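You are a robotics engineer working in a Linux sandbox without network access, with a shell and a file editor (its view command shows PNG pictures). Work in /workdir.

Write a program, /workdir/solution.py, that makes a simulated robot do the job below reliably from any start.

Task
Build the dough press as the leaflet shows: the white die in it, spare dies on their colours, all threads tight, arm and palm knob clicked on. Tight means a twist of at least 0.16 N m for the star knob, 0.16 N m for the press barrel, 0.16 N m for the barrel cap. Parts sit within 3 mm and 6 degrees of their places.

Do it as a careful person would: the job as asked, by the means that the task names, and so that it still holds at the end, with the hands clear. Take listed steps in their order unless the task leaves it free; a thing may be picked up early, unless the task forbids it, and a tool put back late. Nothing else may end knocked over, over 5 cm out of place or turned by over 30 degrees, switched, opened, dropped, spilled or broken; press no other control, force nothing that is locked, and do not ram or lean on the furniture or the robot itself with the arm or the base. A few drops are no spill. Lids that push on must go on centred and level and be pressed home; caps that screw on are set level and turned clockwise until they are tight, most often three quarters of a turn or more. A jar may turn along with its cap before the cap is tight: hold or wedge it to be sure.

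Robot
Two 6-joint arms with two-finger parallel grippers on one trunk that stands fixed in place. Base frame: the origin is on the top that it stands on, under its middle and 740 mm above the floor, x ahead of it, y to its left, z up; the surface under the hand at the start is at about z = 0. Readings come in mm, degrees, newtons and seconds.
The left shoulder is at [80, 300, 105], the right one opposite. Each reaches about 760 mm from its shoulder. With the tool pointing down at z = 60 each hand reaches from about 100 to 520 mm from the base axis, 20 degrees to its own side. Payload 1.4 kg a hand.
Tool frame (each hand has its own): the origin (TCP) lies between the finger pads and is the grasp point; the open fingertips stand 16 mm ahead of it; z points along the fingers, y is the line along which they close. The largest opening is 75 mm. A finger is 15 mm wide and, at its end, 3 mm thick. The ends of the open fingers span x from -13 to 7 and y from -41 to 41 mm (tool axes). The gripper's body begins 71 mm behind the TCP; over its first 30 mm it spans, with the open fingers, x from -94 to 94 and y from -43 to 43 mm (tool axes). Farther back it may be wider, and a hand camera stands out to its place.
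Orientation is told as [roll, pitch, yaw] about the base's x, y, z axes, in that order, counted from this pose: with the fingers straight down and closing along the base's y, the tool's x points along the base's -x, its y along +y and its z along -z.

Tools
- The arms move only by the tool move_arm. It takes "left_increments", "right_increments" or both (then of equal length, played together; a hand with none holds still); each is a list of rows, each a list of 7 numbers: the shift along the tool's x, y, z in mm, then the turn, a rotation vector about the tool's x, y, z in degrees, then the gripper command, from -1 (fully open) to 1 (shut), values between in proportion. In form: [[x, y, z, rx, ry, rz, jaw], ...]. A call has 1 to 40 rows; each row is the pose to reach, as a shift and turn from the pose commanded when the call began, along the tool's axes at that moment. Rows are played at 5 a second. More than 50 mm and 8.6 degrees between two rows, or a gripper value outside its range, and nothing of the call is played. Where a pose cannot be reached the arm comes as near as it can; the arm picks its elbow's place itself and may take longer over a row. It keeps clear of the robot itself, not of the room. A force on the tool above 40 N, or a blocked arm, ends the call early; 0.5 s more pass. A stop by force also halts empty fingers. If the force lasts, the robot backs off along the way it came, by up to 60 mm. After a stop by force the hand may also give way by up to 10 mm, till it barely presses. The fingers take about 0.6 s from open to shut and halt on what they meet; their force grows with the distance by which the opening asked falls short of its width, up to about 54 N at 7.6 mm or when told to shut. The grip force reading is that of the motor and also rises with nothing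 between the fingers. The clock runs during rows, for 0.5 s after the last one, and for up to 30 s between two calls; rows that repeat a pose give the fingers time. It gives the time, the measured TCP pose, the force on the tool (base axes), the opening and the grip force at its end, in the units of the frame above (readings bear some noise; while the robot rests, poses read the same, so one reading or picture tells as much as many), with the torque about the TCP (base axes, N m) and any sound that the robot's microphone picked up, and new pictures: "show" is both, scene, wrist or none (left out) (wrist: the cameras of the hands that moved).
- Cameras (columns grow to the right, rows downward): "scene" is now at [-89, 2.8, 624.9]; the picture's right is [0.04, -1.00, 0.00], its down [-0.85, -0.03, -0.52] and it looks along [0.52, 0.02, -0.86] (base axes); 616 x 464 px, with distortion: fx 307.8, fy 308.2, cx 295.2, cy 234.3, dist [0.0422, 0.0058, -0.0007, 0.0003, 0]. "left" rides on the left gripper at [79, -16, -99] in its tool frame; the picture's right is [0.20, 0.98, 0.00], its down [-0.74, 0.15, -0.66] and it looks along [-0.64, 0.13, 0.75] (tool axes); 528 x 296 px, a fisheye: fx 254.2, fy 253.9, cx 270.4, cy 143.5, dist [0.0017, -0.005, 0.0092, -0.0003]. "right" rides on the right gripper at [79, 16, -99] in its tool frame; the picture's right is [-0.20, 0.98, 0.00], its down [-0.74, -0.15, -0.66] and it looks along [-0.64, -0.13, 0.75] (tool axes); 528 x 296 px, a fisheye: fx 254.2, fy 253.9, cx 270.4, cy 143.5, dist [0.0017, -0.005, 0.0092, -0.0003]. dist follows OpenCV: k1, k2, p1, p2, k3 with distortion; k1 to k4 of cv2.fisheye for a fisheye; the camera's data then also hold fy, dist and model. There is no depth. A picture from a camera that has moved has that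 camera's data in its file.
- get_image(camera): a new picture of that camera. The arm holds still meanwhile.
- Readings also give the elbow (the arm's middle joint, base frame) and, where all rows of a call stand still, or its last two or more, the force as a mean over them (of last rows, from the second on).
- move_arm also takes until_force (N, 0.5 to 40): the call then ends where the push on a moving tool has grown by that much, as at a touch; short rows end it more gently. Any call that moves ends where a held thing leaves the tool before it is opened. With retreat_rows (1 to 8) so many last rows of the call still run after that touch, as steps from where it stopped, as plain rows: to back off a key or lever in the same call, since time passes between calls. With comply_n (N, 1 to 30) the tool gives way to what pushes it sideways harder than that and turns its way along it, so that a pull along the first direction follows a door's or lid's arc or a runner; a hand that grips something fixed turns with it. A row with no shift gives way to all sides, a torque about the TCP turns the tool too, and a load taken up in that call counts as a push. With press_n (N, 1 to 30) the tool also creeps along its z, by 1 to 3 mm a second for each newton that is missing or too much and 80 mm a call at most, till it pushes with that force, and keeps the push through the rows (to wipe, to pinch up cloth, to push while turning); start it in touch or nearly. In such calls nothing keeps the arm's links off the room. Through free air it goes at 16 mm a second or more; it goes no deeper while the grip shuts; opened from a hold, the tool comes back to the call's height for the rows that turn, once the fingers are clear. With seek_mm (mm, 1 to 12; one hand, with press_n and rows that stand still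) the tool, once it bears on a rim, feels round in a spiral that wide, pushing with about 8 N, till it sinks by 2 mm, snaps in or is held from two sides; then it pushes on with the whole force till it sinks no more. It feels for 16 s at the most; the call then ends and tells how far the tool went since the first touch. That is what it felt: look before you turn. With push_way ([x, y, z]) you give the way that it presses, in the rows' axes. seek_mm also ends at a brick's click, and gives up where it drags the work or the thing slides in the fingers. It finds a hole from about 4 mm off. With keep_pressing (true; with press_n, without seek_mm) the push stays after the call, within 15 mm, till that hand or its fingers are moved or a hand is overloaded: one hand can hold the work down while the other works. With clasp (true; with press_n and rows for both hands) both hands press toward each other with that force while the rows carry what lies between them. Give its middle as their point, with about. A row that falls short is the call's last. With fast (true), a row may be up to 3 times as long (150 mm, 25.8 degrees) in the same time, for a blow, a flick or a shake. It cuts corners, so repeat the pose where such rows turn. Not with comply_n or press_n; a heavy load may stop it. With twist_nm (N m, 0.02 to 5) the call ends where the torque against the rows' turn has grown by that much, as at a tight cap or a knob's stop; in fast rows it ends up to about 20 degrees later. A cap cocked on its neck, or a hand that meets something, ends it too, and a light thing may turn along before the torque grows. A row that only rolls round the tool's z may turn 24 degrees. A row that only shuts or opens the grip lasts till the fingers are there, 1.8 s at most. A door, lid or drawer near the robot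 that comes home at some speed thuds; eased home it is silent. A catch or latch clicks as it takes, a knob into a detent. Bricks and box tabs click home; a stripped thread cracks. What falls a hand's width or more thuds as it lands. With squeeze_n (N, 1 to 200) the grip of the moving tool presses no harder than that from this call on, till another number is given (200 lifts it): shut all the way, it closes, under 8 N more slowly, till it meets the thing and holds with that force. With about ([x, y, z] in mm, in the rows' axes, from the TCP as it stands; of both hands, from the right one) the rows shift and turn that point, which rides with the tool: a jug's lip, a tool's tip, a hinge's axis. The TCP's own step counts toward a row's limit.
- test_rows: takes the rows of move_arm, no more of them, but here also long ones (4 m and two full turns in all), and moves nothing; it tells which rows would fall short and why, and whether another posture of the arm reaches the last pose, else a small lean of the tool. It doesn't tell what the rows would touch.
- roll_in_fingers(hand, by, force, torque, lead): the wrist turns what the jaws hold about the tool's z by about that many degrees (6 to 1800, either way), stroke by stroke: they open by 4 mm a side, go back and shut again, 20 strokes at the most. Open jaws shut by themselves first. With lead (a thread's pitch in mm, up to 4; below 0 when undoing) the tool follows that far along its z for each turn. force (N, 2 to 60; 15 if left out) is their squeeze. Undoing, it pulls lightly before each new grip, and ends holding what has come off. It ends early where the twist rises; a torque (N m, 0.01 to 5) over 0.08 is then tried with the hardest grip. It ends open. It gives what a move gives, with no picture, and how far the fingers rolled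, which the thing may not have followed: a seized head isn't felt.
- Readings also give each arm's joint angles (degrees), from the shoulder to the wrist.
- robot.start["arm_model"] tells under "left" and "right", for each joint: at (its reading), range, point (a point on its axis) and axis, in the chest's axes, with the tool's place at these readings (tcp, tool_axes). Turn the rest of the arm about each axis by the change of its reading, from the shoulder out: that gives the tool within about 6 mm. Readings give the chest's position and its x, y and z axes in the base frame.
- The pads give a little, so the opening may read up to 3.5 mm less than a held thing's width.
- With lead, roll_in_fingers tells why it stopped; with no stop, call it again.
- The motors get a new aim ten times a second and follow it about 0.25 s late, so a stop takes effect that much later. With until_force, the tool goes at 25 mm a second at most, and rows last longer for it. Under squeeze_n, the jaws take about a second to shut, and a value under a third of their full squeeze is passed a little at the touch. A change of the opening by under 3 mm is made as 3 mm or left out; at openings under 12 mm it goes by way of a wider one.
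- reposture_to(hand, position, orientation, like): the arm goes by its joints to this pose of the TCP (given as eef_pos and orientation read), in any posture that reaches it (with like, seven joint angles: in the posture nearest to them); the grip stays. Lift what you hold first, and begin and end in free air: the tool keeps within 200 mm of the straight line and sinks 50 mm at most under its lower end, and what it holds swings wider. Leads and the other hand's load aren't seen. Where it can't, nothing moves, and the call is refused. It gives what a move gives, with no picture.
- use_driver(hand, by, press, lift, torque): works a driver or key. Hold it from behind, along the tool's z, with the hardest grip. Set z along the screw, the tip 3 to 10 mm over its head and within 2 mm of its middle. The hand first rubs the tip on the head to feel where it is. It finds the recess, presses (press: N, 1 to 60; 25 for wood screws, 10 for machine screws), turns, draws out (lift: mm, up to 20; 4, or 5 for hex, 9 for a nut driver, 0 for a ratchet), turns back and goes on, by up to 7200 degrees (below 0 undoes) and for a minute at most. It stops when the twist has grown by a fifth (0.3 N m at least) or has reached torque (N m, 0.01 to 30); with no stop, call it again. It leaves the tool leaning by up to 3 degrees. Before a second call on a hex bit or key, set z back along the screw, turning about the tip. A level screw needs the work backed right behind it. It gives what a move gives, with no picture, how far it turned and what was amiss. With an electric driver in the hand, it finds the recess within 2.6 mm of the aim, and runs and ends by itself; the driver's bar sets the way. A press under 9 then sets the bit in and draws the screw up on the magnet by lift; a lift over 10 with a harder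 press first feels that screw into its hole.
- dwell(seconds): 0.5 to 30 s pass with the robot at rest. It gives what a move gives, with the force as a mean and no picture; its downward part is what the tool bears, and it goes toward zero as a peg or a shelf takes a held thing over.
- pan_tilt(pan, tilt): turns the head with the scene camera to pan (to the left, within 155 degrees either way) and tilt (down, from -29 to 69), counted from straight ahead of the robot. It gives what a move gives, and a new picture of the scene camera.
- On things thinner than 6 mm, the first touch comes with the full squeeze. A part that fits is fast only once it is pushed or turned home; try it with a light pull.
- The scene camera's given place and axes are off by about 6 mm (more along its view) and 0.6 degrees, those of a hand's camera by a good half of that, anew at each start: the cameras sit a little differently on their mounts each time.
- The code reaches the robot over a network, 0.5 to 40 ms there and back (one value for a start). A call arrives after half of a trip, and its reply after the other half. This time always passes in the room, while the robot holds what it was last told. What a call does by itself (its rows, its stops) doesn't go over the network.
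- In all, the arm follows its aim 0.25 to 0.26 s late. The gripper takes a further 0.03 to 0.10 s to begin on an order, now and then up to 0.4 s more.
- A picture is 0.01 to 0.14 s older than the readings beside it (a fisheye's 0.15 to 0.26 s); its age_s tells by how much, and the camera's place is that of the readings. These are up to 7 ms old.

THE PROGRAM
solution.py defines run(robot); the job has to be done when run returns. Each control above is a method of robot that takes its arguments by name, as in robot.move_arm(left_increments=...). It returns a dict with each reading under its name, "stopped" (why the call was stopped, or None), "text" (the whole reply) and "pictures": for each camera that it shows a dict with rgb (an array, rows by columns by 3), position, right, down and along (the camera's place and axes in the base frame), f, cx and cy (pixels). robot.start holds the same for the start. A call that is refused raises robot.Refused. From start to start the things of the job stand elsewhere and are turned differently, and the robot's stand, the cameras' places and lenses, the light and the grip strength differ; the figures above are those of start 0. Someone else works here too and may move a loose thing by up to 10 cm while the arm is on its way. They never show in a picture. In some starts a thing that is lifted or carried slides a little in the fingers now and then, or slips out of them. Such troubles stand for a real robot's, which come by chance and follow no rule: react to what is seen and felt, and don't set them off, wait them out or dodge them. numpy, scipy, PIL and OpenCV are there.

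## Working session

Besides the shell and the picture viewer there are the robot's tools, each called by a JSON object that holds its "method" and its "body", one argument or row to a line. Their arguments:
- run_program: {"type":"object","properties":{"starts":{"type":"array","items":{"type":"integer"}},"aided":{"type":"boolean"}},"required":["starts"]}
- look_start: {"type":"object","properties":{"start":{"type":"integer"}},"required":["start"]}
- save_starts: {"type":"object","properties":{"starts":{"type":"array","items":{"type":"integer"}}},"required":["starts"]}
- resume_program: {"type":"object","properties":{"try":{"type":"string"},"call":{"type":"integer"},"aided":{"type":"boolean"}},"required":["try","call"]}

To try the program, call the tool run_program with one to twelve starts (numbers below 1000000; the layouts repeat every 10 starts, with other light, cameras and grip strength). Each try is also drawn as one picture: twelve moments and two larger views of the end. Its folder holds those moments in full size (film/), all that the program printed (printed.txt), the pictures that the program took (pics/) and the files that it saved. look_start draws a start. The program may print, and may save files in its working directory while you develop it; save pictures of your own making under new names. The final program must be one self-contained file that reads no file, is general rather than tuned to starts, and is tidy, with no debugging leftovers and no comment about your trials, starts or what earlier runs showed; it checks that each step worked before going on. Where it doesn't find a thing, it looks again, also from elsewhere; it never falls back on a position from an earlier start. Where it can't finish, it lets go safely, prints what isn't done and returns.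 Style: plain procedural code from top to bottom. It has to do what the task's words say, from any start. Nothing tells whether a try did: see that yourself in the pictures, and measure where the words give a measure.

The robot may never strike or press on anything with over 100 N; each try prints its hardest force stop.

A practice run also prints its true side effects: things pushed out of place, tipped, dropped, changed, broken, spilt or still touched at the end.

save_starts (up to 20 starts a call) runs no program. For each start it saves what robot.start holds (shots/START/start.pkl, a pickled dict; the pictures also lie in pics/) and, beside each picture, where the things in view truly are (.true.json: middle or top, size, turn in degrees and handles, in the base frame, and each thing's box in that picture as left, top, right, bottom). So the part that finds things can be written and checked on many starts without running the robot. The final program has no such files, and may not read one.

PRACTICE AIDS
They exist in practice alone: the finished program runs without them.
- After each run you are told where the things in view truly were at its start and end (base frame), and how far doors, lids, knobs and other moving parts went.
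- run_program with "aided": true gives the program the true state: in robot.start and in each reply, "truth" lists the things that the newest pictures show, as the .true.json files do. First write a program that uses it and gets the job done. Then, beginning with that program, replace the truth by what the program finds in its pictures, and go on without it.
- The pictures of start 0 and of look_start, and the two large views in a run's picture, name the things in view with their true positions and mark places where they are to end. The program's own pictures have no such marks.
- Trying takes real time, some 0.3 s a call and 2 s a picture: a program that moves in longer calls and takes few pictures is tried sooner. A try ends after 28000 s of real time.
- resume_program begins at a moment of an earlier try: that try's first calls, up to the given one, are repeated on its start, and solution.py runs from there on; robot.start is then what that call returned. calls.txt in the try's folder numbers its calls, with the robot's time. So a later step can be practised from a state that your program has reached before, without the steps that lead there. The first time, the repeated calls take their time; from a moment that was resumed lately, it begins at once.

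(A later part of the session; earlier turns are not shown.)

```bash
cd /workdir && cat src/10_geometry.py src/20_shapes.py
```

```text
"""Builds the dough press: the left hand assembles, the right hand passes parts over.

Lengths are in mm, angles in degrees, poses are 4 x 4 matrices in the base frame.
"""
import itertools

import cv2
import numpy as np
from numpy.linalg import inv, norm
from scipy.spatial import ConvexHull
from scipy.spatial.transform import Rotation

JOB = {}


# ---------------------------------------------------------------- poses

def shift(x=0.0, y=0.0, z=0.0):
    x, y, z = np.broadcast_arrays(x, y, z)
    T = np.tile(np.eye(4), x.shape + (1, 1))
    T[..., 0, 3], T[..., 1, 3], T[..., 2, 3] = x, y, z
    return T


def turn(axis, degrees):
    i = ('xyz'.index(axis) + 1) % 3
    j = (i + 1) % 3
    a = np.radians(degrees)
    T = np.tile(np.eye(4), np.shape(a) + (1, 1))
    T[..., i, i] = T[..., j, j] = np.cos(a)
    T[..., j, i], T[..., i, j] = np.sin(a), -np.sin(a)
    return T


def apply(T, points):
    return points @ np.swapaxes(T[..., :3, :3], -1, -2) + T[..., None, :3, 3]


def unit(v):
    return v / np.maximum(norm(v, axis=-1, keepdims=True), 1e-9)


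def angle(y, x):
    return np.degrees(np.arctan2(y, x))


def twist(v):
    """The pose given by a shift and a rotation vector."""
    v = np.asarray(v, float)
    T = shift(v[..., 0], v[..., 1], v[..., 2])
    T[..., :3, :3] = Rotation.from_rotvec(v[..., 3:], degrees=True).as_matrix()
    return T


def untwist(T):
    return np.concatenate([T[..., :3, 3], Rotation.from_matrix(T[..., :3, :3]).as_rotvec(degrees=True)], -1)


def adjoint(T):
    """Carries a small twist in the frame T over to the frame that T is given in."""
    A = np.zeros((6, 6))
    A[:3, :3] = A[3:, 3:] = T[:3, :3]
    A[:3, 3:] = np.radians(np.cross(T[:3, 3], T[:3, :3].T).T)
    return A


def spread(mm, degrees):
    return np.diag(np.r_[np.broadcast_to(mm, 3), np.broadcast_to(degrees, 3)] ** 2.0)


def lean(T):
    """The angle between a pose's z axis and the vertical."""
    return angle(np.hypot(T[..., 0, 2], T[..., 1, 2]), T[..., 2, 2])


DOWN = np.diag([-1.0, 1.0, -1.0, 1.0])


# ---------------------------------------------------------------- arm kinematics

SIDE = {'left': 1.0, 'right': -1.0}
SHOULDER, UPPER_ARM, FOREARM, FOREARM_RISE, WRIST, PALM, FINGER_OFFSET = 20.0, 264.0, 245.0, 60.0, 74.0, 166.1, 44.3
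LOWEST = np.array([-95.0, -60.0, 26.0, -80.0, 15.0, -112.0])
HIGHEST = np.array([125.0, 105.0, 165.0, 83.0, 165.0, 112.0])


def link_frames(hand, q):
    """The frames of the six joints and of the tool."""
    s, q = SIDE[hand], np.asarray(q, float)
    steps = (shift(60, 300 * s, 105) @ turn('z', -s * q[..., 0]), shift(SHOULDER) @ turn('y', q[..., 1]),
             shift(z=UPPER_ARM) @ turn('y', q[..., 2]), shift(-FOREARM_RISE, 0, FOREARM) @ turn('y', q[..., 3]),
             shift(z=WRIST) @ turn('x', s * (90 - q[..., 4])), turn('z', -s * q[..., 5]), shift(FINGER_OFFSET, 0, PALM))
    return list(itertools.accumulate(steps, np.matmul))


def forward(hand, q):
    return link_frames(hand, q)[-1]


def inverse(hand, T):
    """Joint angles for tool poses; the elbow comes out straight where a pose is too far."""
    s = SIDE[hand]
    T = shift(-60, -300 * s, -105) @ T @ shift(-FINGER_OFFSET, 0, -PALM)
    swing = angle(T[..., 1, 3], T[..., 0, 3])
    T = shift(-SHOULDER) @ turn('z', -swing) @ T
    pitch = angle(T[..., 0, 2], T[..., 2, 2]) % 360
    aside = -np.degrees(np.arcsin(np.clip(T[..., 1, 2], -1, 1)))
    rest = turn('x', -aside) @ turn('y', -pitch) @ T
    x = T[..., 0, 3] - WRIST * np.sin(np.radians(pitch))
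    z = T[..., 2, 3] - WRIST * np.cos(np.radians(pitch))
    length = np.hypot(FOREARM, FOREARM_RISE)
    bend = np.arccos(np.clip((x * x + z * z - UPPER_ARM ** 2 - length ** 2) / (2 * UPPER_ARM * length), -1, 1))
    upper = angle(x, z) - angle(length * np.sin(bend), UPPER_ARM + length * np.cos(bend))
    elbow = np.degrees(bend) + angle(FOREARM_RISE, FOREARM)
    return np.stack([-s * swing, upper, elbow, pitch - upper - elbow, 90 - s * aside,
                     -s * angle(rest[..., 1, 0], rest[..., 0, 0])], -1)


def joint_twists(hand, q):
    """The tool's twist in the base frame per degree of each joint, and each joint's lever to the hand's weight."""
    frames = link_frames(hand, q)
    s = SIDE[hand]
    axes = np.array([F[:3, k] * sign for F, k, sign in zip(frames, (2, 1, 1, 1, 0, 2), (-s, 1, 1, 1, -s, -s))])
    points = np.array([F[:3, 3] for F in frames[:6]])
    weight = apply(frames[-1], np.array([[-20.0, 0, -85]]))
    levers = (axes * np.cross(weight - points, [0, 0, -0.001])).sum(1)
    return np.c_[np.radians(np.cross(points, axes)), axes].T, levers


# ---------------------------------------------------------------- shapes
# A shape has edges (point, direction, radius of rounding, weight) to match with pictures, and convex solids
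# (sign, planes, cylinder) that hide things and are in the way.

def ring(r, z, x=0.0, y=0.0, weight=1.0, rounding=0.0):
    a = np.linspace(0, 2 * np.pi, int(max(12, 2.2 * r)), endpoint=False)
    c, s, o = np.cos(a), np.sin(a), np.zeros_like(a)
    r, z = r - abs(rounding), z - rounding
    return np.vstack([np.c_[x + r * c, y + r * s, z + o, -s, c, o, o + k, o + weight] for k in {rounding, -rounding}])


def line(p, q, weight=1.0, radius=0.0, gap=3.0):
    p, q = np.array(p, float), np.array(q, float)
    n = int(max(2, norm(q - p) / gap))
    along = (np.arange(n)[:, None] + 0.5) / n
    return np.c_[p + along * (q - p), np.tile(unit(q - p), (n, 1)), np.full(n, radius), np.full(n, weight)]


def flanks(r, z0, z1, x=0.0, y=0.0, weight=1.0):
    return np.vstack([line((x, y, z0), (x, y, z1), weight, k) for k in (r, -r)])


def corners(a, b, x=0.0, y=0.0):
    return [(x + a, y + b), (x - a, y + b), (x - a, y - b), (x + a, y - b)]


def outline(points, z, weight=1.0, gap=3.0):
    return np.vstack([line((*points[k - 1], z), (*points[k], z), weight, gap=gap) for k in range(len(points))])


def uprights(points, z0, z1, weight=1.0):
    return np.vstack([line((*p, z0), (*p, z1), weight) for p in points])


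def drum(r, z0, z1, x=0.0, y=0.0, sign=1):
    return sign, np.array([[0, 0, 1, -z1], [0, 0, -1, z0]], float), (x, y, r)


def hull(points, sign=1):
    return sign, np.unique(ConvexHull(points).equations.round(6), axis=0), None


def prism(points, z0, z1, sign=1):
    return hull([(*p, z) for p in points for z in (z0, z1)], sign)


def shape(edges, solids):
    edges = np.vstack(edges)
    middle = (edges[:, :3].min(0) + edges[:, :3].max(0)) / 2
    size = (norm(edges[:, :3] - middle, axis=1) + abs(edges[:, 6])).max()
    return {'edges': edges, 'solids': solids, 'middle': middle, 'size': size, 'hides itself': True}


def distance(solids, points):
    """How far points lie outside the solids; below 0 inside."""
    out = np.full(points.shape[:-1], np.inf)
    for sign, planes, cylinder in solids:
        d = (points @ planes[:, :3].T + planes[:, 3]).max(-1)
        if cylinder:
            d = np.maximum(d, np.hypot(points[..., 0] - cylinder[0], points[..., 1] - cylinder[1]) - cylinder[2])
        out = np.minimum(out, d) if sign > 0 else np.maximum(out, -d)
    return out


def blocked(solids, points, eye, grown):
    """Which points the solids, grown by so much, hide from the eye."""
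    way = unit(eye - points)
    probes = []
    for sign, planes, cylinder in solids:
        if sign < 0:
            continue
        slope = way @ planes[:, :3].T + 1e-9
        t = -(points @ planes[:, :3].T + planes[:, 3] - grown) / slope
        near, far = np.where(slope < 0, t, 0.6).max(1), np.where(slope > 0, t, np.inf).min(1)
        if cylinder:
            p, d = points[:, :2] - cylinder[:2], way[:, :2]
            a, b = (d * d).sum(1) + 1e-9, (p * d).sum(1)
            root = np.sqrt(np.maximum(b * b - a * ((p * p).sum(1) - (cylinder[2] + grown) ** 2), 0))
            near, far = np.maximum(near, (-b - root) / a), np.minimum(far, (root - b) / a)
        probes += [np.maximum(near, 0.6) + 0.1, far - 0.1]
    t = np.clip(np.stack(probes, 1), 0.6, norm(eye - points, axis=1, keepdims=True))
    return (distance(solids, points[:, None] + t[..., None] * way[:, None]) < grown).any(1)


POCKETS = {'red die': -99.0, 'yellow die': -33.0, 'green die': 33.0, 'blue die': 99.0}
POCKET_ROW, POST, PRESS_AXIS, PIN_BLOCK = -42.0, (-60.0, 36.0), (30.0, 36.0), (112.0, 45.0)
PLATE_TOP, POCKET_FLOOR, POST_TOP, TENON_TOP, STUD_TOP, BLOCK_TOP = 16.0, 12.0, 93.5, 105.3, 120.0, 38.0


def stand_shape():
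    edges = [outline(corners(134, 74), PLATE_TOP, 0.7, 5), ring(27.1, PLATE_TOP, *PRESS_AXIS),
             ring(2.3, BLOCK_TOP, *PIN_BLOCK), flanks(3.75, TENON_TOP, STUD_TOP - 2, *POST)]
    solids = [prism(corners(134, 74), 0, PLATE_TOP), drum(27.1, POCKET_FLOOR, 30, *PRESS_AXIS, -1)]
    for x in POCKETS.values():
        edges += [ring(16.8, 12.1, x, POCKET_ROW, 2), ring(23.85, PLATE_TOP, x, POCKET_ROW)]
        solids.append(drum(23.85, POCKET_FLOOR, 30, x, POCKET_ROW, -1))
    for place, half, z0, z1 in ((POST, 11.5, PLATE_TOP, POST_TOP), (POST, 6.85, POST_TOP, TENON_TOP),
                                (PIN_BLOCK, 8.85, PLATE_TOP, BLOCK_TOP)):
        square = corners(half, half, *place)
        edges += [uprights(square, z0, z1), outline(square, z1), outline(square, z0, 0.5)]
        solids.append(prism(square, 0, z1))
    return shape(edges, solids + [drum(3.75, 0, STUD_TOP, *POST)])


def arm_shape():
    block, bar = corners(15.8, 15.8), corners(21.5, 10.8, 37.3)
    edges = [ring(26.8, 19.7, 90), ring(23.4, 19.7, 90), ring(26.8, 11.5, 90), ring(33, 11.5, 90), ring(33, 0, 90, 0, 0.5),
             ring(18.7, 14.8, 90), ring(23.4, 14.8, 90, 0, 0.5), ring(18.7, 0, 90, 0, 0.5), outline(block, 11.5, 1.5),
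             outline(block, 0, 0.7), uprights(block, 0, 11.5, 0.5), outline(corners(7.35, 7.35), 11.5, 2, 2.5)]
    edges += [line((15.8, y, z), (59, y, z), weight) for y in (10.8, -10.8) for z, weight in ((11.3, 1.5), (0.5, 0.7))]
    solids = [drum(33, 0, 11.5, 90), drum(26.8, 0, 19.7, 90), prism(block, 0, 11.5), prism(bar, 0.5, 11.3),
              drum(23.4, 14.8, 30, 90, 0, -1), drum(18.7, -1, 30, 90, 0, -1), prism(corners(7.35, 7.35), -1, 30, -1)]
    return shape(edges, solids)


def hand_shape(opening):
    edges, solids = [], [prism(corners(52, 94, -42), -130, -66)]
    for s in (1, -1):
        tip = [(x, y, 15.1) for x in (6.7, -5.9) for y in (0, 2.7)]
        knee = [(7.4, 7.1, -12.6), (9.3, 0, -12.6), (-26.1, 0, -12.6), (-26.1, 5, -12.6)]
        root = [(9, 30, -50), (14.5, 30, -70), (14.5, 0, -70), (-70, 0, -70), (-70, 20, -70)]
        slider = [(x, y, z) for x in (16, -60) for y in (-30, 30) for z in (-60, -70)]
        ends = [(-5.9, 0, 15), (-34.4, 0, -24), (6.7, 2.7, 15.1), (7.4, 7.1, -12.6), (7.4, 18.6, -40), (6.7, 0, 15.1)]
        tip, knee, root, slider, ends = ((np.array(p) + (0, opening / 2, 0)) * (1, s, 1) for p in (tip, knee, root, slider, ends))
        solids += [hull(np.r_[tip, knee]), hull(np.r_[knee, root]), hull(slider)]
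        edges += [line(ends[a], ends[b], gap=2.5) for a, b in ((0, 1), (2, 3), (3, 4), (5, 0), (5, 2))]
    return {**shape(edges, solids), 'size': 400.0, 'hides itself': False}


def leaflet_shape():
    sheet = [(-96, -210, 0), (-96, 210, 0), (38, 210, 265), (38, -210, 265)]
    return shape([line(sheet[k - 1], sheet[k], gap=8) for k in range(4)], [hull(sheet + [(97, -210, 0), (97, 210, 0)])])


HEXAGON = [(18.4 * np.cos(a), 18.4 * np.sin(a)) for a in np.radians(np.arange(0, 360, 60))]
DIE = shape([ring(23, 12, rounding=2), ring(23, 0, weight=0.6, rounding=-2), flanks(23, 2, 10)], [drum(23, 0.6, 11.4)])
BOARD = shape([outline(corners(125, 125), 8, gap=6)], [prism(corners(125, 125), 0, 8)])
SHAPES = {
    'stand': stand_shape(), 'leaflet': leaflet_shape(), 'left board': BOARD, 'right board': BOARD,
    'red die': DIE, 'yellow die': DIE, 'green die': DIE, 'blue die': DIE, 'white die': DIE,
    'cleaning pin': shape([ring(6.5, 61), ring(6.5, 21.5), flanks(6.5, 21.5, 61), flanks(1.5, 0, 21, weight=0.4)],
                          [drum(6.5, 21.5, 61), drum(1.5, 0, 22)]),
    'drip cup': shape([ring(26, 33), ring(23.9, 33), ring(26, 1, weight=0.5), ring(23.9, 3, weight=0.4), flanks(26, 1, 33)],
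                      [drum(26, 0, 33), drum(23.9, 3, 40, sign=-1)]),
    'press arm': arm_shape(),
    'star knob': shape([outline(HEXAGON, 19, gap=2.5), outline(HEXAGON, 0, 0.7, 2.5), uprights(HEXAGON, 0, 19, 0.4), ring(3.9, 19)],
                       [prism(HEXAGON, 0, 19)]),
    'barrel': shape([ring(30, 0), ring(27.9, 0, weight=0.5), ring(30, 12), flanks(30, 0, 12), flanks(26.5, 12, 85),
                     ring(26.5, 85), ring(24.3, 85, weight=0.7)],
                    [drum(30, 0, 12), drum(26.5, 1, 85), drum(24.3, -1, 90, sign=-1), drum(27.9, -1, 8, sign=-1)]),
    'plunger': shape([ring(23, 10), ring(23, 0, weight=0.5), flanks(23, 0, 10), flanks(4.9, 10, 115), ring(4.9, 115), ring(4.9, 10)],
                     [drum(23, 0, 10), drum(4.9, 0, 115)]),
    'barrel cap': shape([ring(30, 16), ring(5.45, 16), ring(30, 0, weight=0.6), flanks(30, 0, 16)],
                        [drum(30, 0, 16), drum(5.45, -1, 20, sign=-1)]),
    'palm knob': shape([ring(20, 18), ring(20, 29), flanks(20, 18, 29), ring(13, 34, weight=0.4), ring(9.5, 0), flanks(9.5, 0, 18)],
                       [drum(20, 18, 29), drum(16.5, 18, 31.5), drum(13, 18, 34), drum(9.5, 0, 18)]),
}
```

```bash
cd /workdir && cat src/30_vision.py src/40_belief.py src/45_look.py
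```

```text
# ---------------------------------------------------------------- matching shapes with pictures
# Here a pose T is that of a shape in the camera's frame, and its uncertainty that of a twist in the shape's own frame.

def project(picture, points):
    k = picture['dist']
    if picture['model'] == 'fisheye':
        r = np.maximum(np.hypot(points[..., 0], points[..., 1]), 1e-9)
        a = np.arctan2(r, points[..., 2])
        scale = a * (1 + a ** 2 * (k[0] + a ** 2 * (k[1] + a ** 2 * (k[2] + a ** 2 * k[3])))) / r
        x, y = points[..., 0] * scale, points[..., 1] * scale
    else:
        depth = np.maximum(points[..., 2], 1e-3)
        x, y = points[..., 0] / depth, points[..., 1] / depth
        r = np.minimum(x * x + y * y, 9.0)
        scale = 1 + r * (k[0] + r * (k[1] + r * k[4]))
        x, y = x * scale + 2 * k[2] * x * y + k[3] * (r + 2 * x * x), y * scale + 2 * k[3] * x * y + k[2] * (r + 2 * y * y)
    return np.stack([picture['f'] * x + picture['cx'], picture['fy'] * y + picture['cy']], -1)


def in_frame(picture, pixels):
    height, width = picture['rgb'].shape[:2]
    inside = ((pixels > 4) & (pixels < (width - 5, height - 5))).all(-1)
    if picture['model'] == 'fisheye':
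        inside &= norm(pixels - (picture['cx'], picture['cy']), axis=-1) < 1.03 * picture['f']
    return inside


def edge_points(form, T):
    """The shape's edge points, those on roundings moved to the outline as the camera sees it."""
    points, ways, radius = form['edges'][:, :3], form['edges'][:, 3:6], form['edges'][:, 6:7]
    sight = inv(T)[:3, 3] - points
    sight -= ways * (sight * ways).sum(1, keepdims=True)
    c = np.clip(radius / (norm(sight, axis=1, keepdims=True) + 1e-9), -1, 1)
    return points + radius * (unit(sight) * c + np.cross(ways, unit(sight)) * np.sqrt(1 - c * c))


def unhidden(points, others):
    """Which points (in the camera's frame) none of the other shapes hides."""
    free = np.ones(len(points), bool)
    for form, T, grown in others:
        middle = apply(T, form['middle'][None])[0]
        near = np.flatnonzero(free & (norm(np.cross(unit(points), middle), axis=1) < form['size'] + grown))
        if len(near):
            free[near] = ~blocked(form['solids'], apply(inv(T), points[near]), inv(T)[:3, 3], grown)
    return free


def visible(picture, form, T, others):
    points = apply(T, edge_points(form, T))
    index = np.flatnonzero(in_frame(picture, project(picture, points)) & (points[:, 2] > 10))
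    return index[unhidden(points[index], [(form, T, -0.15)] * form['hides itself'] + others)]


def edge_normals(picture, form, T, index):
    points = edge_points(form, T)[index]
    pixels = project(picture, apply(T, points))
    way = unit(project(picture, apply(T, points + 0.2 * form['edges'][index, 3:6])) - pixels)
    return points, pixels, np.c_[-way[:, 1], way[:, 0]]


def prepare(picture):
    """Adds to a picture its brightness and colour channels and the strength of its edges in eight directions."""
    smooth = cv2.GaussianBlur(picture['rgb'].astype(np.float32), (0, 0), 0.6)
    channels = smooth @ np.array([[0.33, 0.34, 0.33], [1, -1, 0], [0.5, 0.5, -1]], np.float32).T
    level = cv2.GaussianBlur(channels[..., 0], (0, 0), 2.5) + 25
    gx, gy = (cv2.Sobel(channels, -1, k, 1 - k, scale=1 / 8) / level[..., None] for k in (1, 0))
    even, odd = (gx * gx - gy * gy).sum(-1), 2 * (gx * gy).sum(-1)
    power = np.hypot(even, odd) + 1e-9
    ridges = [power / (power + FAINT ** 2) * (0.5 + 0.5 * (even * np.cos(a) + odd * np.sin(a)) / power) ** 4
              for a in np.arange(8, dtype=np.float32) * np.pi / 4]
    return {**picture, 'smooth': smooth, 'channels': channels, 'level': level, 'ridges': {0: np.array(ridges)}}


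def ridge_maps(picture, width):
    if width not in picture['ridges']:
        disc = cv2.getStructuringElement(cv2.MORPH_ELLIPSE, (int(width) | 1,) * 2)
        maps = np.array([cv2.GaussianBlur(cv2.dilate(m, disc), (0, 0), 0.7 * width) for m in picture['ridges'][0]])
        picture['ridges'][width] = maps - 0.6 * maps.mean(0)
    return picture['ridges'][width]


def search(picture, form, T, cov, others, count):
    """The poses around T whose edges fall best on the picture's, by random search from coarse to fine."""
    index = visible(picture, form, T, others)
    if len(index) < 12:
        return []
    index = index[::max(1, len(index) // 90)]
    points, pixels, normals = edge_normals(picture, form, T, index)
    facing = np.round(angle(normals[:, 1], normals[:, 0]) / 22.5).astype(int) % 8
    weights = form['edges'][index, 7] / form['edges'][index, 7].sum()
    root = np.linalg.cholesky(cov + 1e-8 * np.eye(6))
    random = np.random.default_rng(0)

    def seen_at(draws):
        return project(picture, apply(T @ twist(draws @ root.T), points))

    def merit(draws, width):
        at = np.clip(np.round(seen_at(draws)), 0, np.array(picture['level'].shape[::-1]) - 1).astype(int)
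        return ridge_maps(picture, width)[facing, at[..., 1], at[..., 0]] @ weights - 0.002 * (draws ** 2).sum(1)

    draws = random.normal(size=(count, 6))
    wander = np.sqrt(((seen_at(draws[:40]) - pixels) ** 2).sum(-1).mean()) + 1e-6
    widths = [w for w in (6, 4, 2.5, 1.5, 1) if w <= max(1.5, wander / 2.5)]
    draws = draws[np.argsort(-merit(draws, widths[0]))[:12]]
    for width in widths:
        for _ in range(3):
            steps = random.normal(size=(len(draws), 20, 6)) * random.uniform(0.3, 1.3, (len(draws), 20, 1))
            steps[:, 0] = 0
            tries = draws[:, None] + steps * min(0.7, 1.3 * width / wander)
            merits = merit(tries.reshape(-1, 6), width).reshape(len(draws), -1)
            draws = tries[np.arange(len(draws)), merits.argmax(1)]
        draws = draws[np.argsort(-merits.max(1))[:max(3, len(draws) * 2 // 3)]]
    return list(T @ twist(draws[:2] @ root.T))


FAINT = 0.04
ACROSS = np.arange(-6, 6.01, 0.5)


def nearest_edges(picture, pixels, normals, reach):
    """For each pixel, how far along its normal the picture has an edge, and how clear that is."""
    profiles = 0
    for k in (-1, 0, 1):
        at = (pixels + k * normals[:, ::-1] * (1, -1))[:, None] + normals[:, None] * ACROSS[:, None]
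        profiles += cv2.remap(picture['channels'], at.astype(np.float32), None, cv2.INTER_CUBIC, borderMode=cv2.BORDER_REPLICATE)
    level = cv2.remap(picture['level'], pixels[:, None].astype(np.float32), None, cv2.INTER_LINEAR, borderMode=cv2.BORDER_REPLICATE)
    slope = norm(profiles[:, 2:] - profiles[:, :-2], axis=-1) / (3 * level)
    before, here, after = slope[:, :-2], slope[:, 1:-1], slope[:, 2:]
    peak = (here >= before) & (here > after)
    offset = ACROSS[2:-2] + 0.25 * peak * (before - after) / np.minimum(before - 2 * here + after, -1e-6)
    clear = peak * here ** 2 / (here ** 2 + FAINT ** 2)
    best = np.arange(len(pixels)), (clear * np.sqrt(here) * np.exp(-0.5 * (offset / reach) ** 2)).argmax(1)
    return offset[best], clear[best]


def refine(picture, form, T, expected, cov, others):
    """Draws the shape's edges on to the picture's; gives the pose, how well it matches and what it tells."""
    prior = inv(cov + 1e-8 * np.eye(6))
    for k, reach in enumerate((2.5, 2.0, 1.5, 1.2, 1.0, 0.8, 0.8)):
        if k in (0, 3):
            index = visible(picture, form, T, others)
            if len(index) < 12:
                return None
        points, pixels, normals = edge_normals(picture, form, T, index)
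        offset, clear = nearest_edges(picture, pixels, normals, reach)
        slopes = np.stack([((project(picture, apply(T, points + 0.01 * e)) - pixels) * normals).sum(1) * 100 for e in np.eye(3)], 1)
        slopes = np.c_[slopes, np.radians(np.cross(points, slopes))]
        weights = form['edges'][index, 7]
        trusted = slopes.T * (weights * clear / (1 + (offset / (0.7 * reach)) ** 2) ** 2 / 0.5)
        information, pull = trusted @ slopes, trusted @ offset
        away = untwist(inv(expected) @ T)
        step = np.linalg.solve(information + prior, pull - prior @ away)
        T = T @ twist(step)
    hits = clear * np.exp(-0.5 * (offset / 0.8) ** 2)
    return {'pose': T, 'information': information, 'pull': pull - information @ step, 'match': hits @ weights / weights.sum(),
            'amount': weights.sum(), 'strain': away @ prior @ away, 'pixels': pixels, 'hits': hits}


def fit(picture, form, T, cov, others, count=800):
    fits = [refine(picture, form, start, T, cov, others) for start in search(picture, form, T, cov, others, count) + [T]]
    return max(filter(None, fits), key=lambda f: f['match'] * f['amount'] ** 0.3 * (1 - 0.004 * f['strain']), default=None)


# ---------------------------------------------------------------- what is known
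# One Kalman filter holds the arms' errors and the poses of cameras and things. Each pose is given in the frame of
# what the thing is on (None: the table), and has six rows of the covariance.

BENDS = np.array([0, 0, 0, 0, 0, 0, 0, 0.8, 0.8, 3, 4, 0, -0.22, -0.04, -0.03, -0.04, -0.14, -0.12])
BEND_DOUBT = np.array([2, 1.5, 1.5, 2, 2, 2.5, 0, 1, 1, 2, 2, 0, 0.05, 0.03, 0.03, 0.04, 0.04, 0.04])
WOBBLE = spread(0.5, 0.18)
MOUNT = spread((2.5, 2.5, 4.5), 0.35)


def new_rows(cov):
    """Adds rows to the filter and returns their slice."""
    n = len(JOB['cov'])
    JOB['cov'] = np.pad(JOB['cov'], (0, len(cov)))
    JOB['cov'][n:, n:] = cov
    return slice(n, n + len(cov))


def believe(name, pose, cov, on=None):
    """Sets where a thing is, and forgets what was known of it."""
    rows = JOB['things'][name]['rows'] if name in JOB['things'] else new_rows(cov)
    JOB['cov'][rows] = JOB['cov'][:, rows] = 0
    JOB['cov'][rows, rows] = cov
    JOB['things'][name] = {'pose': pose, 'on': on, 'rows': rows}


def doubt(name, cov):
    rows = JOB['things'][name]['rows']
    JOB['cov'][rows, rows] += cov


def read_pose(hand):
    reading = JOB['reading']
    roll, pitch, yaw = reading[hand + '_orientation']
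    return shift(*reading[hand + '_eef_pos']) @ turn('z', yaw) @ turn('y', pitch) @ turn('x', roll) @ DOWN


def given_pose(picture):
    T = shift(*picture['position'])
    left, _, right = np.linalg.svd(np.array([picture['right'], picture['down'], picture['along']]).T)
    T[:3, :3] = left @ right
    return T


def bend_terms(hand, q, strain):
    """What a joint's true angle differs from its motor's by: an offset, sag under the hand's weight, and play."""
    return np.c_[np.eye(6), np.diag(joint_twists(hand, q)[1]), np.diag(np.tanh(np.broadcast_to(strain, 6) / 0.4))]


def posture(hand):
    """The true joint angles."""
    arm = JOB[hand]
    return arm['motors'] + bend_terms(hand, arm['motors'], arm['command'] - arm['motors']) @ arm['bends']


def locate(name):
    """A thing's pose, and the twist by which each row of the filter moves it."""
    if name is None:
        return np.eye(4), np.zeros((6, len(JOB['cov'])))
    thing = JOB['things'][name]
    T, slopes = locate(thing['on'])
    if name in SIDE:
        arm, q = JOB[name], posture(name)
        slopes[:, arm['rows']] = adjoint(T) @ joint_twists(name, q)[0] @ bend_terms(name, q, arm['command'] - arm['motors'])
        T = T @ forward(name, q)
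    T = T @ thing['pose']
    slopes[:, thing['rows']] += adjoint(T)
    return T, slopes


def where(name):
    if name is None:
        return np.eye(4)
    thing = JOB['things'][name]
    return where(thing['on']) @ (forward(name, posture(name)) @ thing['pose'] if name in SIDE else thing['pose'])


def relative(name, to):
    """A thing's pose in another's frame, the slopes of that pose, and its uncertainty."""
    (T, slopes), (base, base_slopes) = locate(name), locate(to)
    slopes = adjoint(inv(T)) @ (slopes - base_slopes)
    return inv(base) @ T, slopes, slopes @ JOB['cov'] @ slopes.T


def learn(name, to, measured, information, pull=np.zeros(6)):
    """Takes in a measurement of a thing's pose in another's frame."""
    change = np.zeros(len(JOB['cov']))
    for _ in range(2):
        T, slopes, cov = relative(name, to)
        gain = JOB['cov'] @ slopes.T @ inv(np.eye(6) + information @ cov)
        step = gain @ (information @ (untwist(inv(T) @ measured) + slopes @ change) + pull) - change
        change += step
        for thing in JOB['things'].values():
            thing['pose'] = thing['pose'] @ twist(step[thing['rows']])
        for hand in SIDE:
            JOB[hand]['bends'] = JOB[hand]['bends'] + step[JOB[hand]['rows']]
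    cov = JOB['cov'] - gain @ information @ slopes @ JOB['cov']
    JOB['cov'] = (cov + cov.T) / 2


def learn_fit(name, camera, found, coarseness=1.0):
    """Takes in a fit, allowing for what the shapes and pictures are off by."""
    T, middle = found['pose'], form_of(name)['middle']
    far = norm(apply(T, middle[None])) / 150
    carry = adjoint(shift(*middle))
    floor = carry @ spread(0.15 * far * coarseness, 0.15 * coarseness) @ carry.T
    sight = np.r_[unit(middle - inv(T)[:3, 3]), 0, 0, 0]
    soften = inv(np.eye(6) + found['information'] @ (floor + np.outer(sight, sight) * (0.6 * far * coarseness) ** 2))
    learn(name, camera, T, soften @ found['information'], soften @ found['pull'])


def fade_wobble(hand):
    """The part of the tool's error that no term explains holds only near the posture in which it was seen."""
    arm, tool = JOB[hand], JOB['things'][hand]
    keep = 0.97 * np.exp(-norm(arm['motors'] - arm['seen at']) / 30)
    arm['seen at'] = arm['motors']
    tool['pose'] = twist(keep * untwist(tool['pose']))
    JOB['cov'][tool['rows']] *= keep
    JOB['cov'][:, tool['rows']] *= keep
    doubt(hand, (1 - keep ** 2) * WOBBLE)


def form_of(name):
    return hand_shape(JOB['reading'][name + '_opening']) if name in SIDE else SHAPES[name]


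def known_things():
    return [name for name in SHAPES if name in JOB['things']]


def covers(camera, but):
    """The shapes that may hide a thing from a camera."""
    view = inv(where(camera))
    return [(form_of(name), view @ where(name), 1.5 if name in SIDE else -0.3)
            for name in known_things() + list(SIDE) if name != but and 'board' not in name]


def start_belief():
    JOB.update(cov=np.zeros((0, 0)), things={})
    for hand in SIDE:
        motors = inverse(hand, read_pose(hand))
        JOB[hand] = {'motors': motors, 'command': motors, 'seen at': motors, 'bends': BENDS, 'sag': np.zeros(6),
                     'rows': new_rows(np.diag(BEND_DOUBT ** 2)), 'opening': 75.0, 'adrift': True, 'push': np.zeros(6)}
        foot = adjoint(shift(60, 300 * SIDE[hand]))
        believe(hand + ' foot', np.eye(4), foot @ spread((1, 1, 2), (0.6, 0.6, 0)) @ foot.T)
        believe(hand, np.eye(4), WOBBLE, hand + ' foot')
        believe(hand + ' camera', inv(read_pose(hand)) @ given_pose(JOB['reading']['pictures'][hand]), MOUNT, hand)
    believe('head', np.eye(4), spread(0, 0))
    believe('scene camera', np.eye(4), spread((5, 5, 9), 0.6), 'head')


# ---------------------------------------------------------------- looking

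def look(camera):
    picture = act('get_image', camera=camera)['pictures'][camera]
    if camera in SIDE:
        fade_wobble(camera)
    else:
        JOB['things']['head']['pose'] = given_pose(picture)
    return {**prepare(picture), 'camera': camera + ' camera'}


def match(name, picture, leeway=spread(0.7, 0.5)):
    """Fits a thing's shape to a picture near where it is believed to be."""
    T, _, cov = relative(name, picture['camera'])
    return fit(picture, form_of(name), T, 2 * cov + leeway, covers(picture['camera'], name))


def spot(name, picture, least=0.5):
    """Corrects the belief by a picture. Tells whether the thing is seen there; None if it is out of sight."""
    found = match(name, picture)
    if not found or found['amount'] < 15:
        return None
    if found['match'] < least or found['strain'] > 25:
        return False
    learn_fit(name, picture['camera'], found)
    return True
```

```bash
cd /workdir && cat src/50_room.py src/55_motion.py src/60_plan.py
```

```text
# ---------------------------------------------------------------- room for the arms

LINK_BALLS = {1: [(0, 0, z, 42) for z in (0, 55, 110, 165, 215, 264)],
              2: [(-60, 0, z, 40) for z in (30, 85, 140, 195, 245)], 3: [(0, 0, 37, 40), (0, 0, 74, 42)]}
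HAND_BALLS = [(-44, 0, -135, 36), (-44, 0, -105, 36), (-72, 0, -86, 22), (0, 25, -84, 19), (0, -25, -84, 19)]
HAND_BALLS += [(x, y, -86, 21) for x in (-58, -25) for y in (-70, -38, 38, 70)]
CAMERA_BALLS = [(79, -16, -101, 21), (45, -12, -116, 13), (15, -6, -130, 13)]
FINGER_BALLS = [(4.7, 1.4, 13.1, 2), (-4.3, 1.4, 13.1, 2), (4, 2.2, 3, 3), (-11, 2, 3, 3), (3, 3.2, -10, 4.5),
                (-20, 2.5, -10, 4.5), (1, 7, -28, 8), (-30, 6, -28, 8), (-1, 14, -52, 14), (-26, 13, -52, 14), (-48, 10, -56, 13)]
POLE = [drum(50, 0, 50), drum(36, 0, 105, -12), hull([(x - z * 0.267, y, z) for x, y in corners(24, 24) for z in (0, 700)])]
PLATES = {hand: [prism(corners(36, 100, 60, 300 * s), 0, 6)] for hand, s in SIDE.items()}
BASES = {hand: [drum(42, 0, 105, 60, 300 * s)] for hand, s in SIDE.items()}
FAR = 60.0


def arm_balls(hand, q, opening, load=None):
    """Balls that cover an arm: their centres and radii. Those of the links come first, those of fingers and load last."""
    frames = link_frames(hand, q)
    fingers = np.array(FINGER_BALLS) + (0, opening / 2, 0, 0)
    tool = [HAND_BALLS, np.array(CAMERA_BALLS) * (1, SIDE[hand], 1, 1), fingers, fingers * (1, -1, 1, 1)]
    if load:
        points = edge_points(SHAPES[load[0]], shift(300, 0, 300))
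        points = apply(load[1], points[::max(1, len(points) // 40)])
        tool.append(np.c_[points, np.zeros(len(points))])
    groups = {k: np.array(balls, float) for k, balls in {**LINK_BALLS, 6: np.vstack(tool)}.items()}
    return (np.concatenate([apply(frames[k], balls[:, :3]) for k, balls in groups.items()], -2),
            np.concatenate([balls[:, 3] for balls in groups.values()]))


def load_of(hand):
    return next(((name, JOB['things'][name]['pose']) for name in known_things() if JOB['things'][name]['on'] == hand), None)


def room(hand, q, opening, load=None, skip=(), finger_worth=1.0):
    """The least gap between an arm at these true joint angles and all else; gaps at fingers and load may count for more."""
    centres, radii = arm_balls(hand, q, opening, load)
    links, coarse = sum(map(len, LINK_BALLS.values())), sum(map(len, [*LINK_BALLS.values(), HAND_BALLS, CAMERA_BALLS]))
    other, = set(SIDE) - {hand}
    gaps = np.minimum(centres[..., 2], distance(POLE + PLATES[hand] + PLATES[other] + BASES[other], centres))
    gaps[..., 2:] = np.minimum(gaps[..., 2:], JOB['left bound'] - centres[..., 2:, 1])
    own = norm(centres[..., links:, None, :] - centres[..., None, :4, :], axis=-1).min(-1) - radii[0]
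    gaps[..., links:] = np.minimum(gaps[..., links:], np.minimum(own, distance(BASES[hand], centres[..., links:, :])))
    placed = apply(where(hand + ' foot'), centres)
    for name in known_things():
        if name not in skip and JOB['things'][name]['on'] != hand:
            form, T = SHAPES[name], where(name)
            near = norm(placed - apply(T, form['middle'][None]), axis=-1) < form['size'] + radii + FAR
            gaps[near] = np.minimum(gaps[near], distance(form['solids'], apply(inv(T), placed[near])))
    for centre, radius in zip(*arm_balls(other, posture(other), JOB[other]['opening'])):
        if radius > 7 and abs(centre[1] - np.clip(centre[1], centres[..., 1].min(), centres[..., 1].max())) < 150:
            gaps = np.minimum(gaps, norm(centres - centre, axis=-1) - radius - 10)
    gaps = gaps - radii
    gaps[..., coarse:] *= finger_worth
    return np.minimum(gaps[..., 1:].min(-1), FAR)


def joints_for(hand, T):
    """The true joint angles that put the tool at a pose."""
    return inverse(hand, inv(where(hand + ' foot')) @ T @ inv(JOB['things'][hand]['pose']))


def slack(hand, q):
    """How far, in degrees, the motors are from their limits and the wrist from the first axis."""
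    motors = q - (posture(hand) - JOB[hand]['motors'])
    pitches = np.radians(np.cumsum(motors[..., 1:4], -1))
    out = SHOULDER + (np.sin(pitches) * (UPPER_ARM, FOREARM, WRIST)).sum(-1) - FOREARM_RISE * np.cos(pitches[..., 1])
    return np.minimum(np.minimum(motors - LOWEST, HIGHEST - motors).min(-1), (out - 105) / 3)


def find_way(hand, goal):
    """A smooth way in joint space that keeps clear of things, bent at random till it does."""
    start, load = posture(hand), load_of(hand)
    opening = JOB['reading'][hand + '_opening'] if load else JOB[hand]['opening']
    along = np.linspace(0, 1, int(np.clip(abs(goal - start).max() / 2.5, 8, 36)))[:, None]
    straight = start + along * (goal - start)
    bows = np.sin(np.pi * along * (1, 2, 3)) / (1, 2, 3)
    ends = room(hand, straight[[0, -1]], opening, load)
    strayed = np.minimum(along, 1 - along)[:, 0] * len(along) * 4
    wanted = np.minimum(32, np.where(along[:, 0] < 0.5, ends[0], ends[1]) + strayed)
    least = min(0, *slack(hand, straight[[0, -1]]))
    random = np.random.default_rng(len(along) + int(JOB['reading']['time']))
    best = np.zeros((3, 6))
    for k, scatter in enumerate((0, 6, 12, 20, 10, 5, 3, 25, 15, 8, 4)):
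        tries = best + scatter * random.normal(size=(70 if k else 1, 3, 6)) * random.uniform(0.2, 1, (70 if k else 1, 1, 1))
        tries[0] = best
        ways = straight + bows @ tries
        gaps = room(hand, ways, opening, load)
        lack = np.maximum(wanted - gaps, 0) + 8 * np.maximum(least - slack(hand, ways), 0)
        costs = (lack ** 2).mean(1) + 0.2 * lack.max(1) ** 2 + 0.25 * norm(np.diff(ways, axis=1), axis=2).sum(1)
        i = costs.argmin()
        best = tries[i]
        fair = (gaps[i] >= np.minimum(wanted - 3, 10)).all() and slack(hand, ways[i]).min() > least - 2
        if lack[i].max() < 4 and k in (0, 4, 5) or fair and k >= 6:
            return ways[i]
    raise RuntimeError('found no clear way for the %s arm' % hand)


# ---------------------------------------------------------------- moving the arms
# The joints are springs with friction: a command leads its joint by the friction's share, and by that of a wanted force.

LAG = np.array([0.4, 0.8, 0.95, 0.72, 0.72, 0.62])
STIFFNESS = np.radians([80, 80, 80, 10, 10, 10])


def act(control, **arguments):
    """Calls a control of the robot and takes in its readings."""
    reply = getattr(JOB['robot'], control)(**arguments)
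    if 'left_eef_pos' in reply:
        JOB['reading'] = reply
        for hand in SIDE:
            JOB[hand]['motors'] = inverse(hand, read_pose(hand))
    return reply


def anchor(hand):
    """Commands the pose that the tool has, so that the commanded pose is known again."""
    arm, reading = JOB[hand], JOB['reading']
    arm['command'], arm['adrift'] = arm['motors'], False
    act('reposture_to', hand=hand, position=reading[hand + '_eef_pos'], orientation=reading[hand + '_orientation'])


def play(hand, commands, **options):
    """Plays joint commands as rows; raises if they were cut short or the hand lost its load."""
    arm = JOB[hand]
    for k in range(0, len(commands), 40):
        poses = forward(hand, [arm['command'], *commands[k:k + 40]])
        steps = untwist(inv(poses[:-1]) @ poses[1:])
        fast = bool(norm(steps[:, :3], axis=1).max() > 48 or norm(steps[:, 3:], axis=1).max() > 8)
        rows = np.c_[untwist(inv(poses[0]) @ poses[1:]), np.full(len(steps), 1 - arm['opening'] / 37.5)]
        reply = act('move_arm', **{hand + '_increments': rows.tolist()}, fast=fast, **options)
        arm['command'] = commands[k:k + 40][-1]
        halted = reply['stopped'] or 'out of reach' in reply['text'] and 'a pose was out of reach'
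        if halted:
            arm['command'], arm['push'], arm['adrift'] = arm['motors'], np.zeros(6), True
        load = load_of(hand)
        if load and reply[hand + '_opening'] < arm['held width'] - 5:
            believe(load[0], where(load[0]), spread(30, 30))
            raise RuntimeError('the %s slipped out of the fingers' % load[0])
        if halted:
            raise RuntimeError('the %s arm stopped: %s' % (hand, halted))
    return reply


def steer(hand, way, rest=2, force=(0, 0, 0), at=None):
    """Follows true joint angles, one for each row, with a lead against friction and for a force at a point."""
    arm = JOB[hand]
    if arm['adrift']:
        anchor(hand)
    bend, before = posture(hand) - arm['motors'], arm['motors']
    lead = arm['sag'] + np.clip(arm['command'] - before - arm['push'] - arm['sag'], -1.3 * LAG, 1.3 * LAG)
    here, heading, commands = before, np.zeros(6), []
    for q in np.array(way) - bend:
        moving = abs(q - here) > 0.05
        heading = np.where(moving, np.sign(q - here), heading)
        lead = np.where(moving & (heading * (lead - arm['sag']) < 0.6 * LAG), arm['sag'] + 0.9 * heading * LAG, lead)
        here = np.where(moving, q, here)
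        commands.append(here + lead)
    push = np.zeros(6)
    if at is not None:
        push = joint_twists(hand, way[-1])[0].T @ np.r_[force, np.radians(np.cross(at, force))] * 0.0573 / STIFFNESS
    commands = commands + np.linspace(arm['push'], push, len(commands) + 1)[1:]
    arm['push'] = push
    reply = play(hand, [*commands] + [commands[-1]] * rest)
    if at is None and rest > 1:
        surprise = np.clip(arm['command'] - arm['motors'] - heading * LAG - arm['sag'], -0.4, 0.4)
        arm['sag'] = np.clip(arm['sag'] + 0.3 * surprise * (heading * (arm['motors'] - before) > 0.5), -0.8, 0.8)
    return reply


def paced(hand, way, mm):
    """Cuts a way into rows of at most so many mm, easing in and out."""
    poses = forward(hand, way)
    steps = untwist(inv(poses[:-1]) @ poses[1:])
    lengths = np.max([norm(steps[:, :3], axis=1), 3 * norm(steps[:, 3:], axis=1), 4 * abs(np.diff(way, axis=0)[:, :5]).max(1)], 0)
    marks = np.r_[0, np.cumsum(lengths + 1e-6)]
    count = int(marks[-1] / mm + 0.6) + 1 + (marks[-1] > mm)
    ramp = np.arange(1, count + 1)
    pace = np.minimum(1, np.minimum(ramp / 2, ramp[::-1] / 2.5))
    return np.stack([np.interp(np.cumsum(pace) / pace.sum() * marks[-1], marks, joint) for joint in np.transpose(way)], 1)


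def travel(hand, goal, rest=2):
    steer(hand, paced(hand, find_way(hand, goal), 46 if load_of(hand) else 56), rest)


def glide(hand, T, mm=12, **options):
    """Moves the tool to a pose in a straight line."""
    start = where(hand)
    way = joints_for(hand, start @ twist(np.linspace(0, 1, 12)[:, None] * untwist(inv(start) @ T)))
    if slack(hand, way[-1]) < -3:
        raise RuntimeError('a pose is beyond the %s arm' % hand)
    return steer(hand, paced(hand, way, mm), **options)


def settle(hand, T, tolerance, tries=3):
    """Corrects the tool's place till it is within the tolerance."""
    for _ in range(tries):
        if norm((where(hand) - T)[:3, 3] * (1, 1, 0.6)) < tolerance:
            break
        glide(hand, T, rest=1)


def relax(hand):
    """Lets the arm stop pushing."""
    arm = JOB[hand]
    arm['push'] = np.zeros(6)
    play(hand, [arm['motors'] + arm['sag']])


def set_jaws(hand, opening, squeeze=200):
    if JOB[hand]['adrift']:
        anchor(hand)
    JOB[hand]['opening'] = float(opening)
    return play(hand, [JOB[hand]['command']], squeeze_n=squeeze)[hand + '_opening']


PARKED = np.array([0, -35, 95, 15, 90, 0.0])


def park(hand):
    if abs(posture(hand) - PARKED).max() > 8:
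        travel(hand, PARKED, 0)


# ---------------------------------------------------------------- choosing grips
# A grip is the tool's pose in the part's frame. Round parts may be taken from any side and set down in any turn.

def grips(heights, depth, tilts, width, sides=np.arange(0, 360, 15), headings=(0,), x=0.0):
    """Grips whose pads meet the part at these heights, so far ahead of the TCP, with the tool tilted about its closing line."""
    styles = list(itertools.product(heights, tilts, headings))
    poses = [shift(x, 0, height) @ turn('z', heading) @ turn('y', -tilt) @ DOWN @ shift(z=-depth) for height, tilt, heading in styles]
    return {'poses': np.array(poses), 'costs': np.array([(tilt / 25) ** 2 for _, tilt, _ in styles]), 'width': width,
            'sides': turn('z', np.array(sides)), 'depth': depth}


MILD = (-40, -30, -20, -10, 0, 10, 20, 30, 40)
STEEP = MILD + (-75, -62, -50, 50, 62, 75)
GRIPS = {**dict.fromkeys([*POCKETS, 'white die'], grips([8.5], 11, MILD, 46)),
         'cleaning pin': grips([48], 5, STEEP, 13), 'drip cup': grips([22], 5, STEEP, 52),
         'press arm': grips([7.5], 10, MILD, 31.6, [0], (0, 180)), 'star knob': grips([12], 8, STEEP, 36),
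         'barrel': grips([45, 60], 2, STEEP, 53), 'plunger': grips([88], 4, STEEP, 9.8),
         'barrel cap': grips([10], 9, STEEP, 60), 'palm knob': grips([23.5], 8, STEEP, 40)}

# Each part: what it goes on, its place there, the heights above that place at which it meets a rim, and how it is made fast.
ARM_RING = 90.0
STEPS = {**{name: ('stand', shift(x, POCKET_ROW, POCKET_FLOOR), [4], 'laid') for name, x in POCKETS.items()},
         'cleaning pin': ('stand', shift(*PIN_BLOCK, 17.5), [20.5], 'laid'),
         'drip cup': ('stand', shift(*PRESS_AXIS, POCKET_FLOOR), [4], 'laid'),
         'press arm': ('stand', shift(*POST, 95), [25, 10.3], 'clicked'),
         'star knob': ('stand', shift(*POST, 106.5), [13.5], 'screwed'),
         'white die': ('press arm', shift(ARM_RING, 0, 14.8), [4.9], 'laid'),
         'barrel': ('press arm', shift(ARM_RING, 0, 11.5), [15.3, 8.2], 'screwed'),
         'plunger': ('barrel', shift(z=15.3), [69.7], 'laid'),
         'barrel cap': ('barrel', shift(z=74), [56.3, 11], 'screwed'),
         'palm knob': ('plunger', shift(z=101), [14], 'clicked')}
HOVER = 14.0
BARRED = 1000.0


def wide(name):
    return min(75, GRIPS[name]['width'] + 20)


def backed_off(name, grip):
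    """The grip drawn back along the fingers till their tips are clear of the part."""
    points = apply(inv(grip), SHAPES[name]['edges'][::5, :3])
    return grip @ shift(z=points[..., 2].min(-1) - 15 - 18)


def strain_of(hand, name, poses, skip=()):
    """What it costs to pass through tool poses, the first of them at the part; rows are choices."""
    q = joints_for(hand, poses)
    spare = slack(hand, q).min(-1)
    costs = np.full(spare.shape, BARRED)
    able = spare > 0
    if able.any():
        q = q[able]
        gap = room(hand, q, wide(name), skip=(name, *skip), finger_worth=5).min(-1)
        costs[able] = (BARRED * (gap < 0) + (np.maximum(22 - gap, 0) / 7) ** 2 + (np.maximum(10 - spare[able], 0) / 5) ** 2
                       + (q[:, 0, 5] / 90) ** 2 + ((q[:, 0, 4] - 90) / 45) ** 2 + (np.maximum(60 - q[:, 0, 2], 0) / 25) ** 2)
    return costs


def handling_costs(hand, name, pose, grip, rise, sunk=0.0):
    """The cost of taking or leaving a part at these poses with these grips."""
    at = shift(z=sunk) @ pose @ grip
    away = shift(z=sunk) @ pose @ backed_off(name, grip)
    return strain_of(hand, name, np.stack([at, (at + away) / 2, away, shift(z=rise) @ at], -3))


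def taking_costs(hand, name, pose):
    """For each grip and each side of the part."""
    grip = GRIPS[name]
    return handling_costs(hand, name, pose, grip['sides'] @ grip['poses'][:, None], 30) + grip['costs'][:, None]


def seat_turns(name):
    return np.zeros(1) if name == 'press arm' else np.arange(0, 360, 10.0)


def seat_of(name):
    parent, seat = STEPS[name][:2]
    return where(parent) @ seat


def seating_costs(hand, name, grip):
    """For each of these grips and each turn of the part on its seat; a thread needs room to be turned clockwise."""
    rims, fastening = STEPS[name][2:]
    seats = seat_of(name) @ turn('z', seat_turns(name))
    costs = handling_costs(hand, name, seats, grip[:, None], rims[0] + HOVER, 2.5 if fastening == 'laid' else 0.5)
    if fastening == 'screwed':
        turning = strain_of(hand, name, (seats @ grip[:, None])[:, :, None])
        stroke = np.cumprod([np.roll(turning, k, 1) < 12 for k in range(1, 10)], 0).sum(0)
        costs = costs + 0.5 * (9 - stroke) + BARRED * (stroke < 4)
    return costs


def support(x, y):
    """The height of the surface at a place, and how far the nearest board's edge is."""
    out = [abs(apply(inv(where(name)), np.stack([x, y, 0 * x], -1))[..., :2]).max(-1) - 125
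           for name in known_things() if 'board' in name] + [np.full(np.shape(x), 200.0)]
    return 8.0 * (np.min(out, 0) < 0), abs(np.array(out)).min(0)


def free_places(name):
    """Level places where a part can stand for a while, the roomiest first."""
    x, y = (a.ravel() for a in np.mgrid[130:480:12.0, -260:420:12.0])
    height, edge = support(x, y)
    points = np.c_[x, y, height + 6]
    gaps = distance(POLE + sum([*BASES.values(), *PLATES.values()], []), points) - 30
    for other in known_things():
        if other != name and 'board' not in other:
            gaps = np.minimum(gaps, distance(SHAPES[other]['solids'], apply(inv(where(other)), points)))
    reach = norm(SHAPES[name]['edges'][:, :2] - SHAPES[name]['middle'][:2], axis=1).max()
    merit = np.where((gaps > reach + 14) & (edge > reach + 7), np.minimum(gaps - reach, 60) - 0.05 * abs(y - where('stand')[1, 3] + 100), -BARRED)
    places = []
    while len(places) < 10 and merit.max() > -BARRED:
        i = merit.argmax()
        merit[np.hypot(x - x[i], y - y[i]) < 55] = -BARRED
        for heading in np.arange(0, 360, 45) if name == 'press arm' else [0]:
            places.append(shift(x[i], y[i], height[i]) @ turn('z', heading) @ shift(-SHAPES[name]['middle'][0]))
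    return places


def plan(name):
    """The hand and grip with which to take a part, and the place to set it down if it has to be taken anew (else None)."""
    pose, grip = where(name), GRIPS[name]
    taking = {hand: taking_costs(hand, name, pose) + JOB['failed'].get((name, hand), 0) for hand in SIDE}
    seating = {hand: seating_costs(hand, name, grip['poses']).min(1) + grip['costs'] for hand in SIDE}
    choices = [(taking[hand].min(1) + seating[hand], hand, None) for hand in SIDE]
    if min(costs.min() for costs, _, _ in choices) > 10:
        for place in free_places(name):
            there = {hand: taking_costs(hand, name, place).min(1) for hand in SIDE}
            onward = min((there[hand] + seating[hand]).min() for hand in SIDE)
            detour = 8 + 0.005 * norm((place - pose)[:2, 3])
            choices += [(taking[hand].min(1) + there[hand] + onward + detour, hand, place) for hand in SIDE]
    costs, hand, place = min(choices, key=lambda choice: choice[0].min())
    if costs.min() >= BARRED:
        raise RuntimeError('found no grip for the %s' % name)
    return hand, costs.argmin(), place
```

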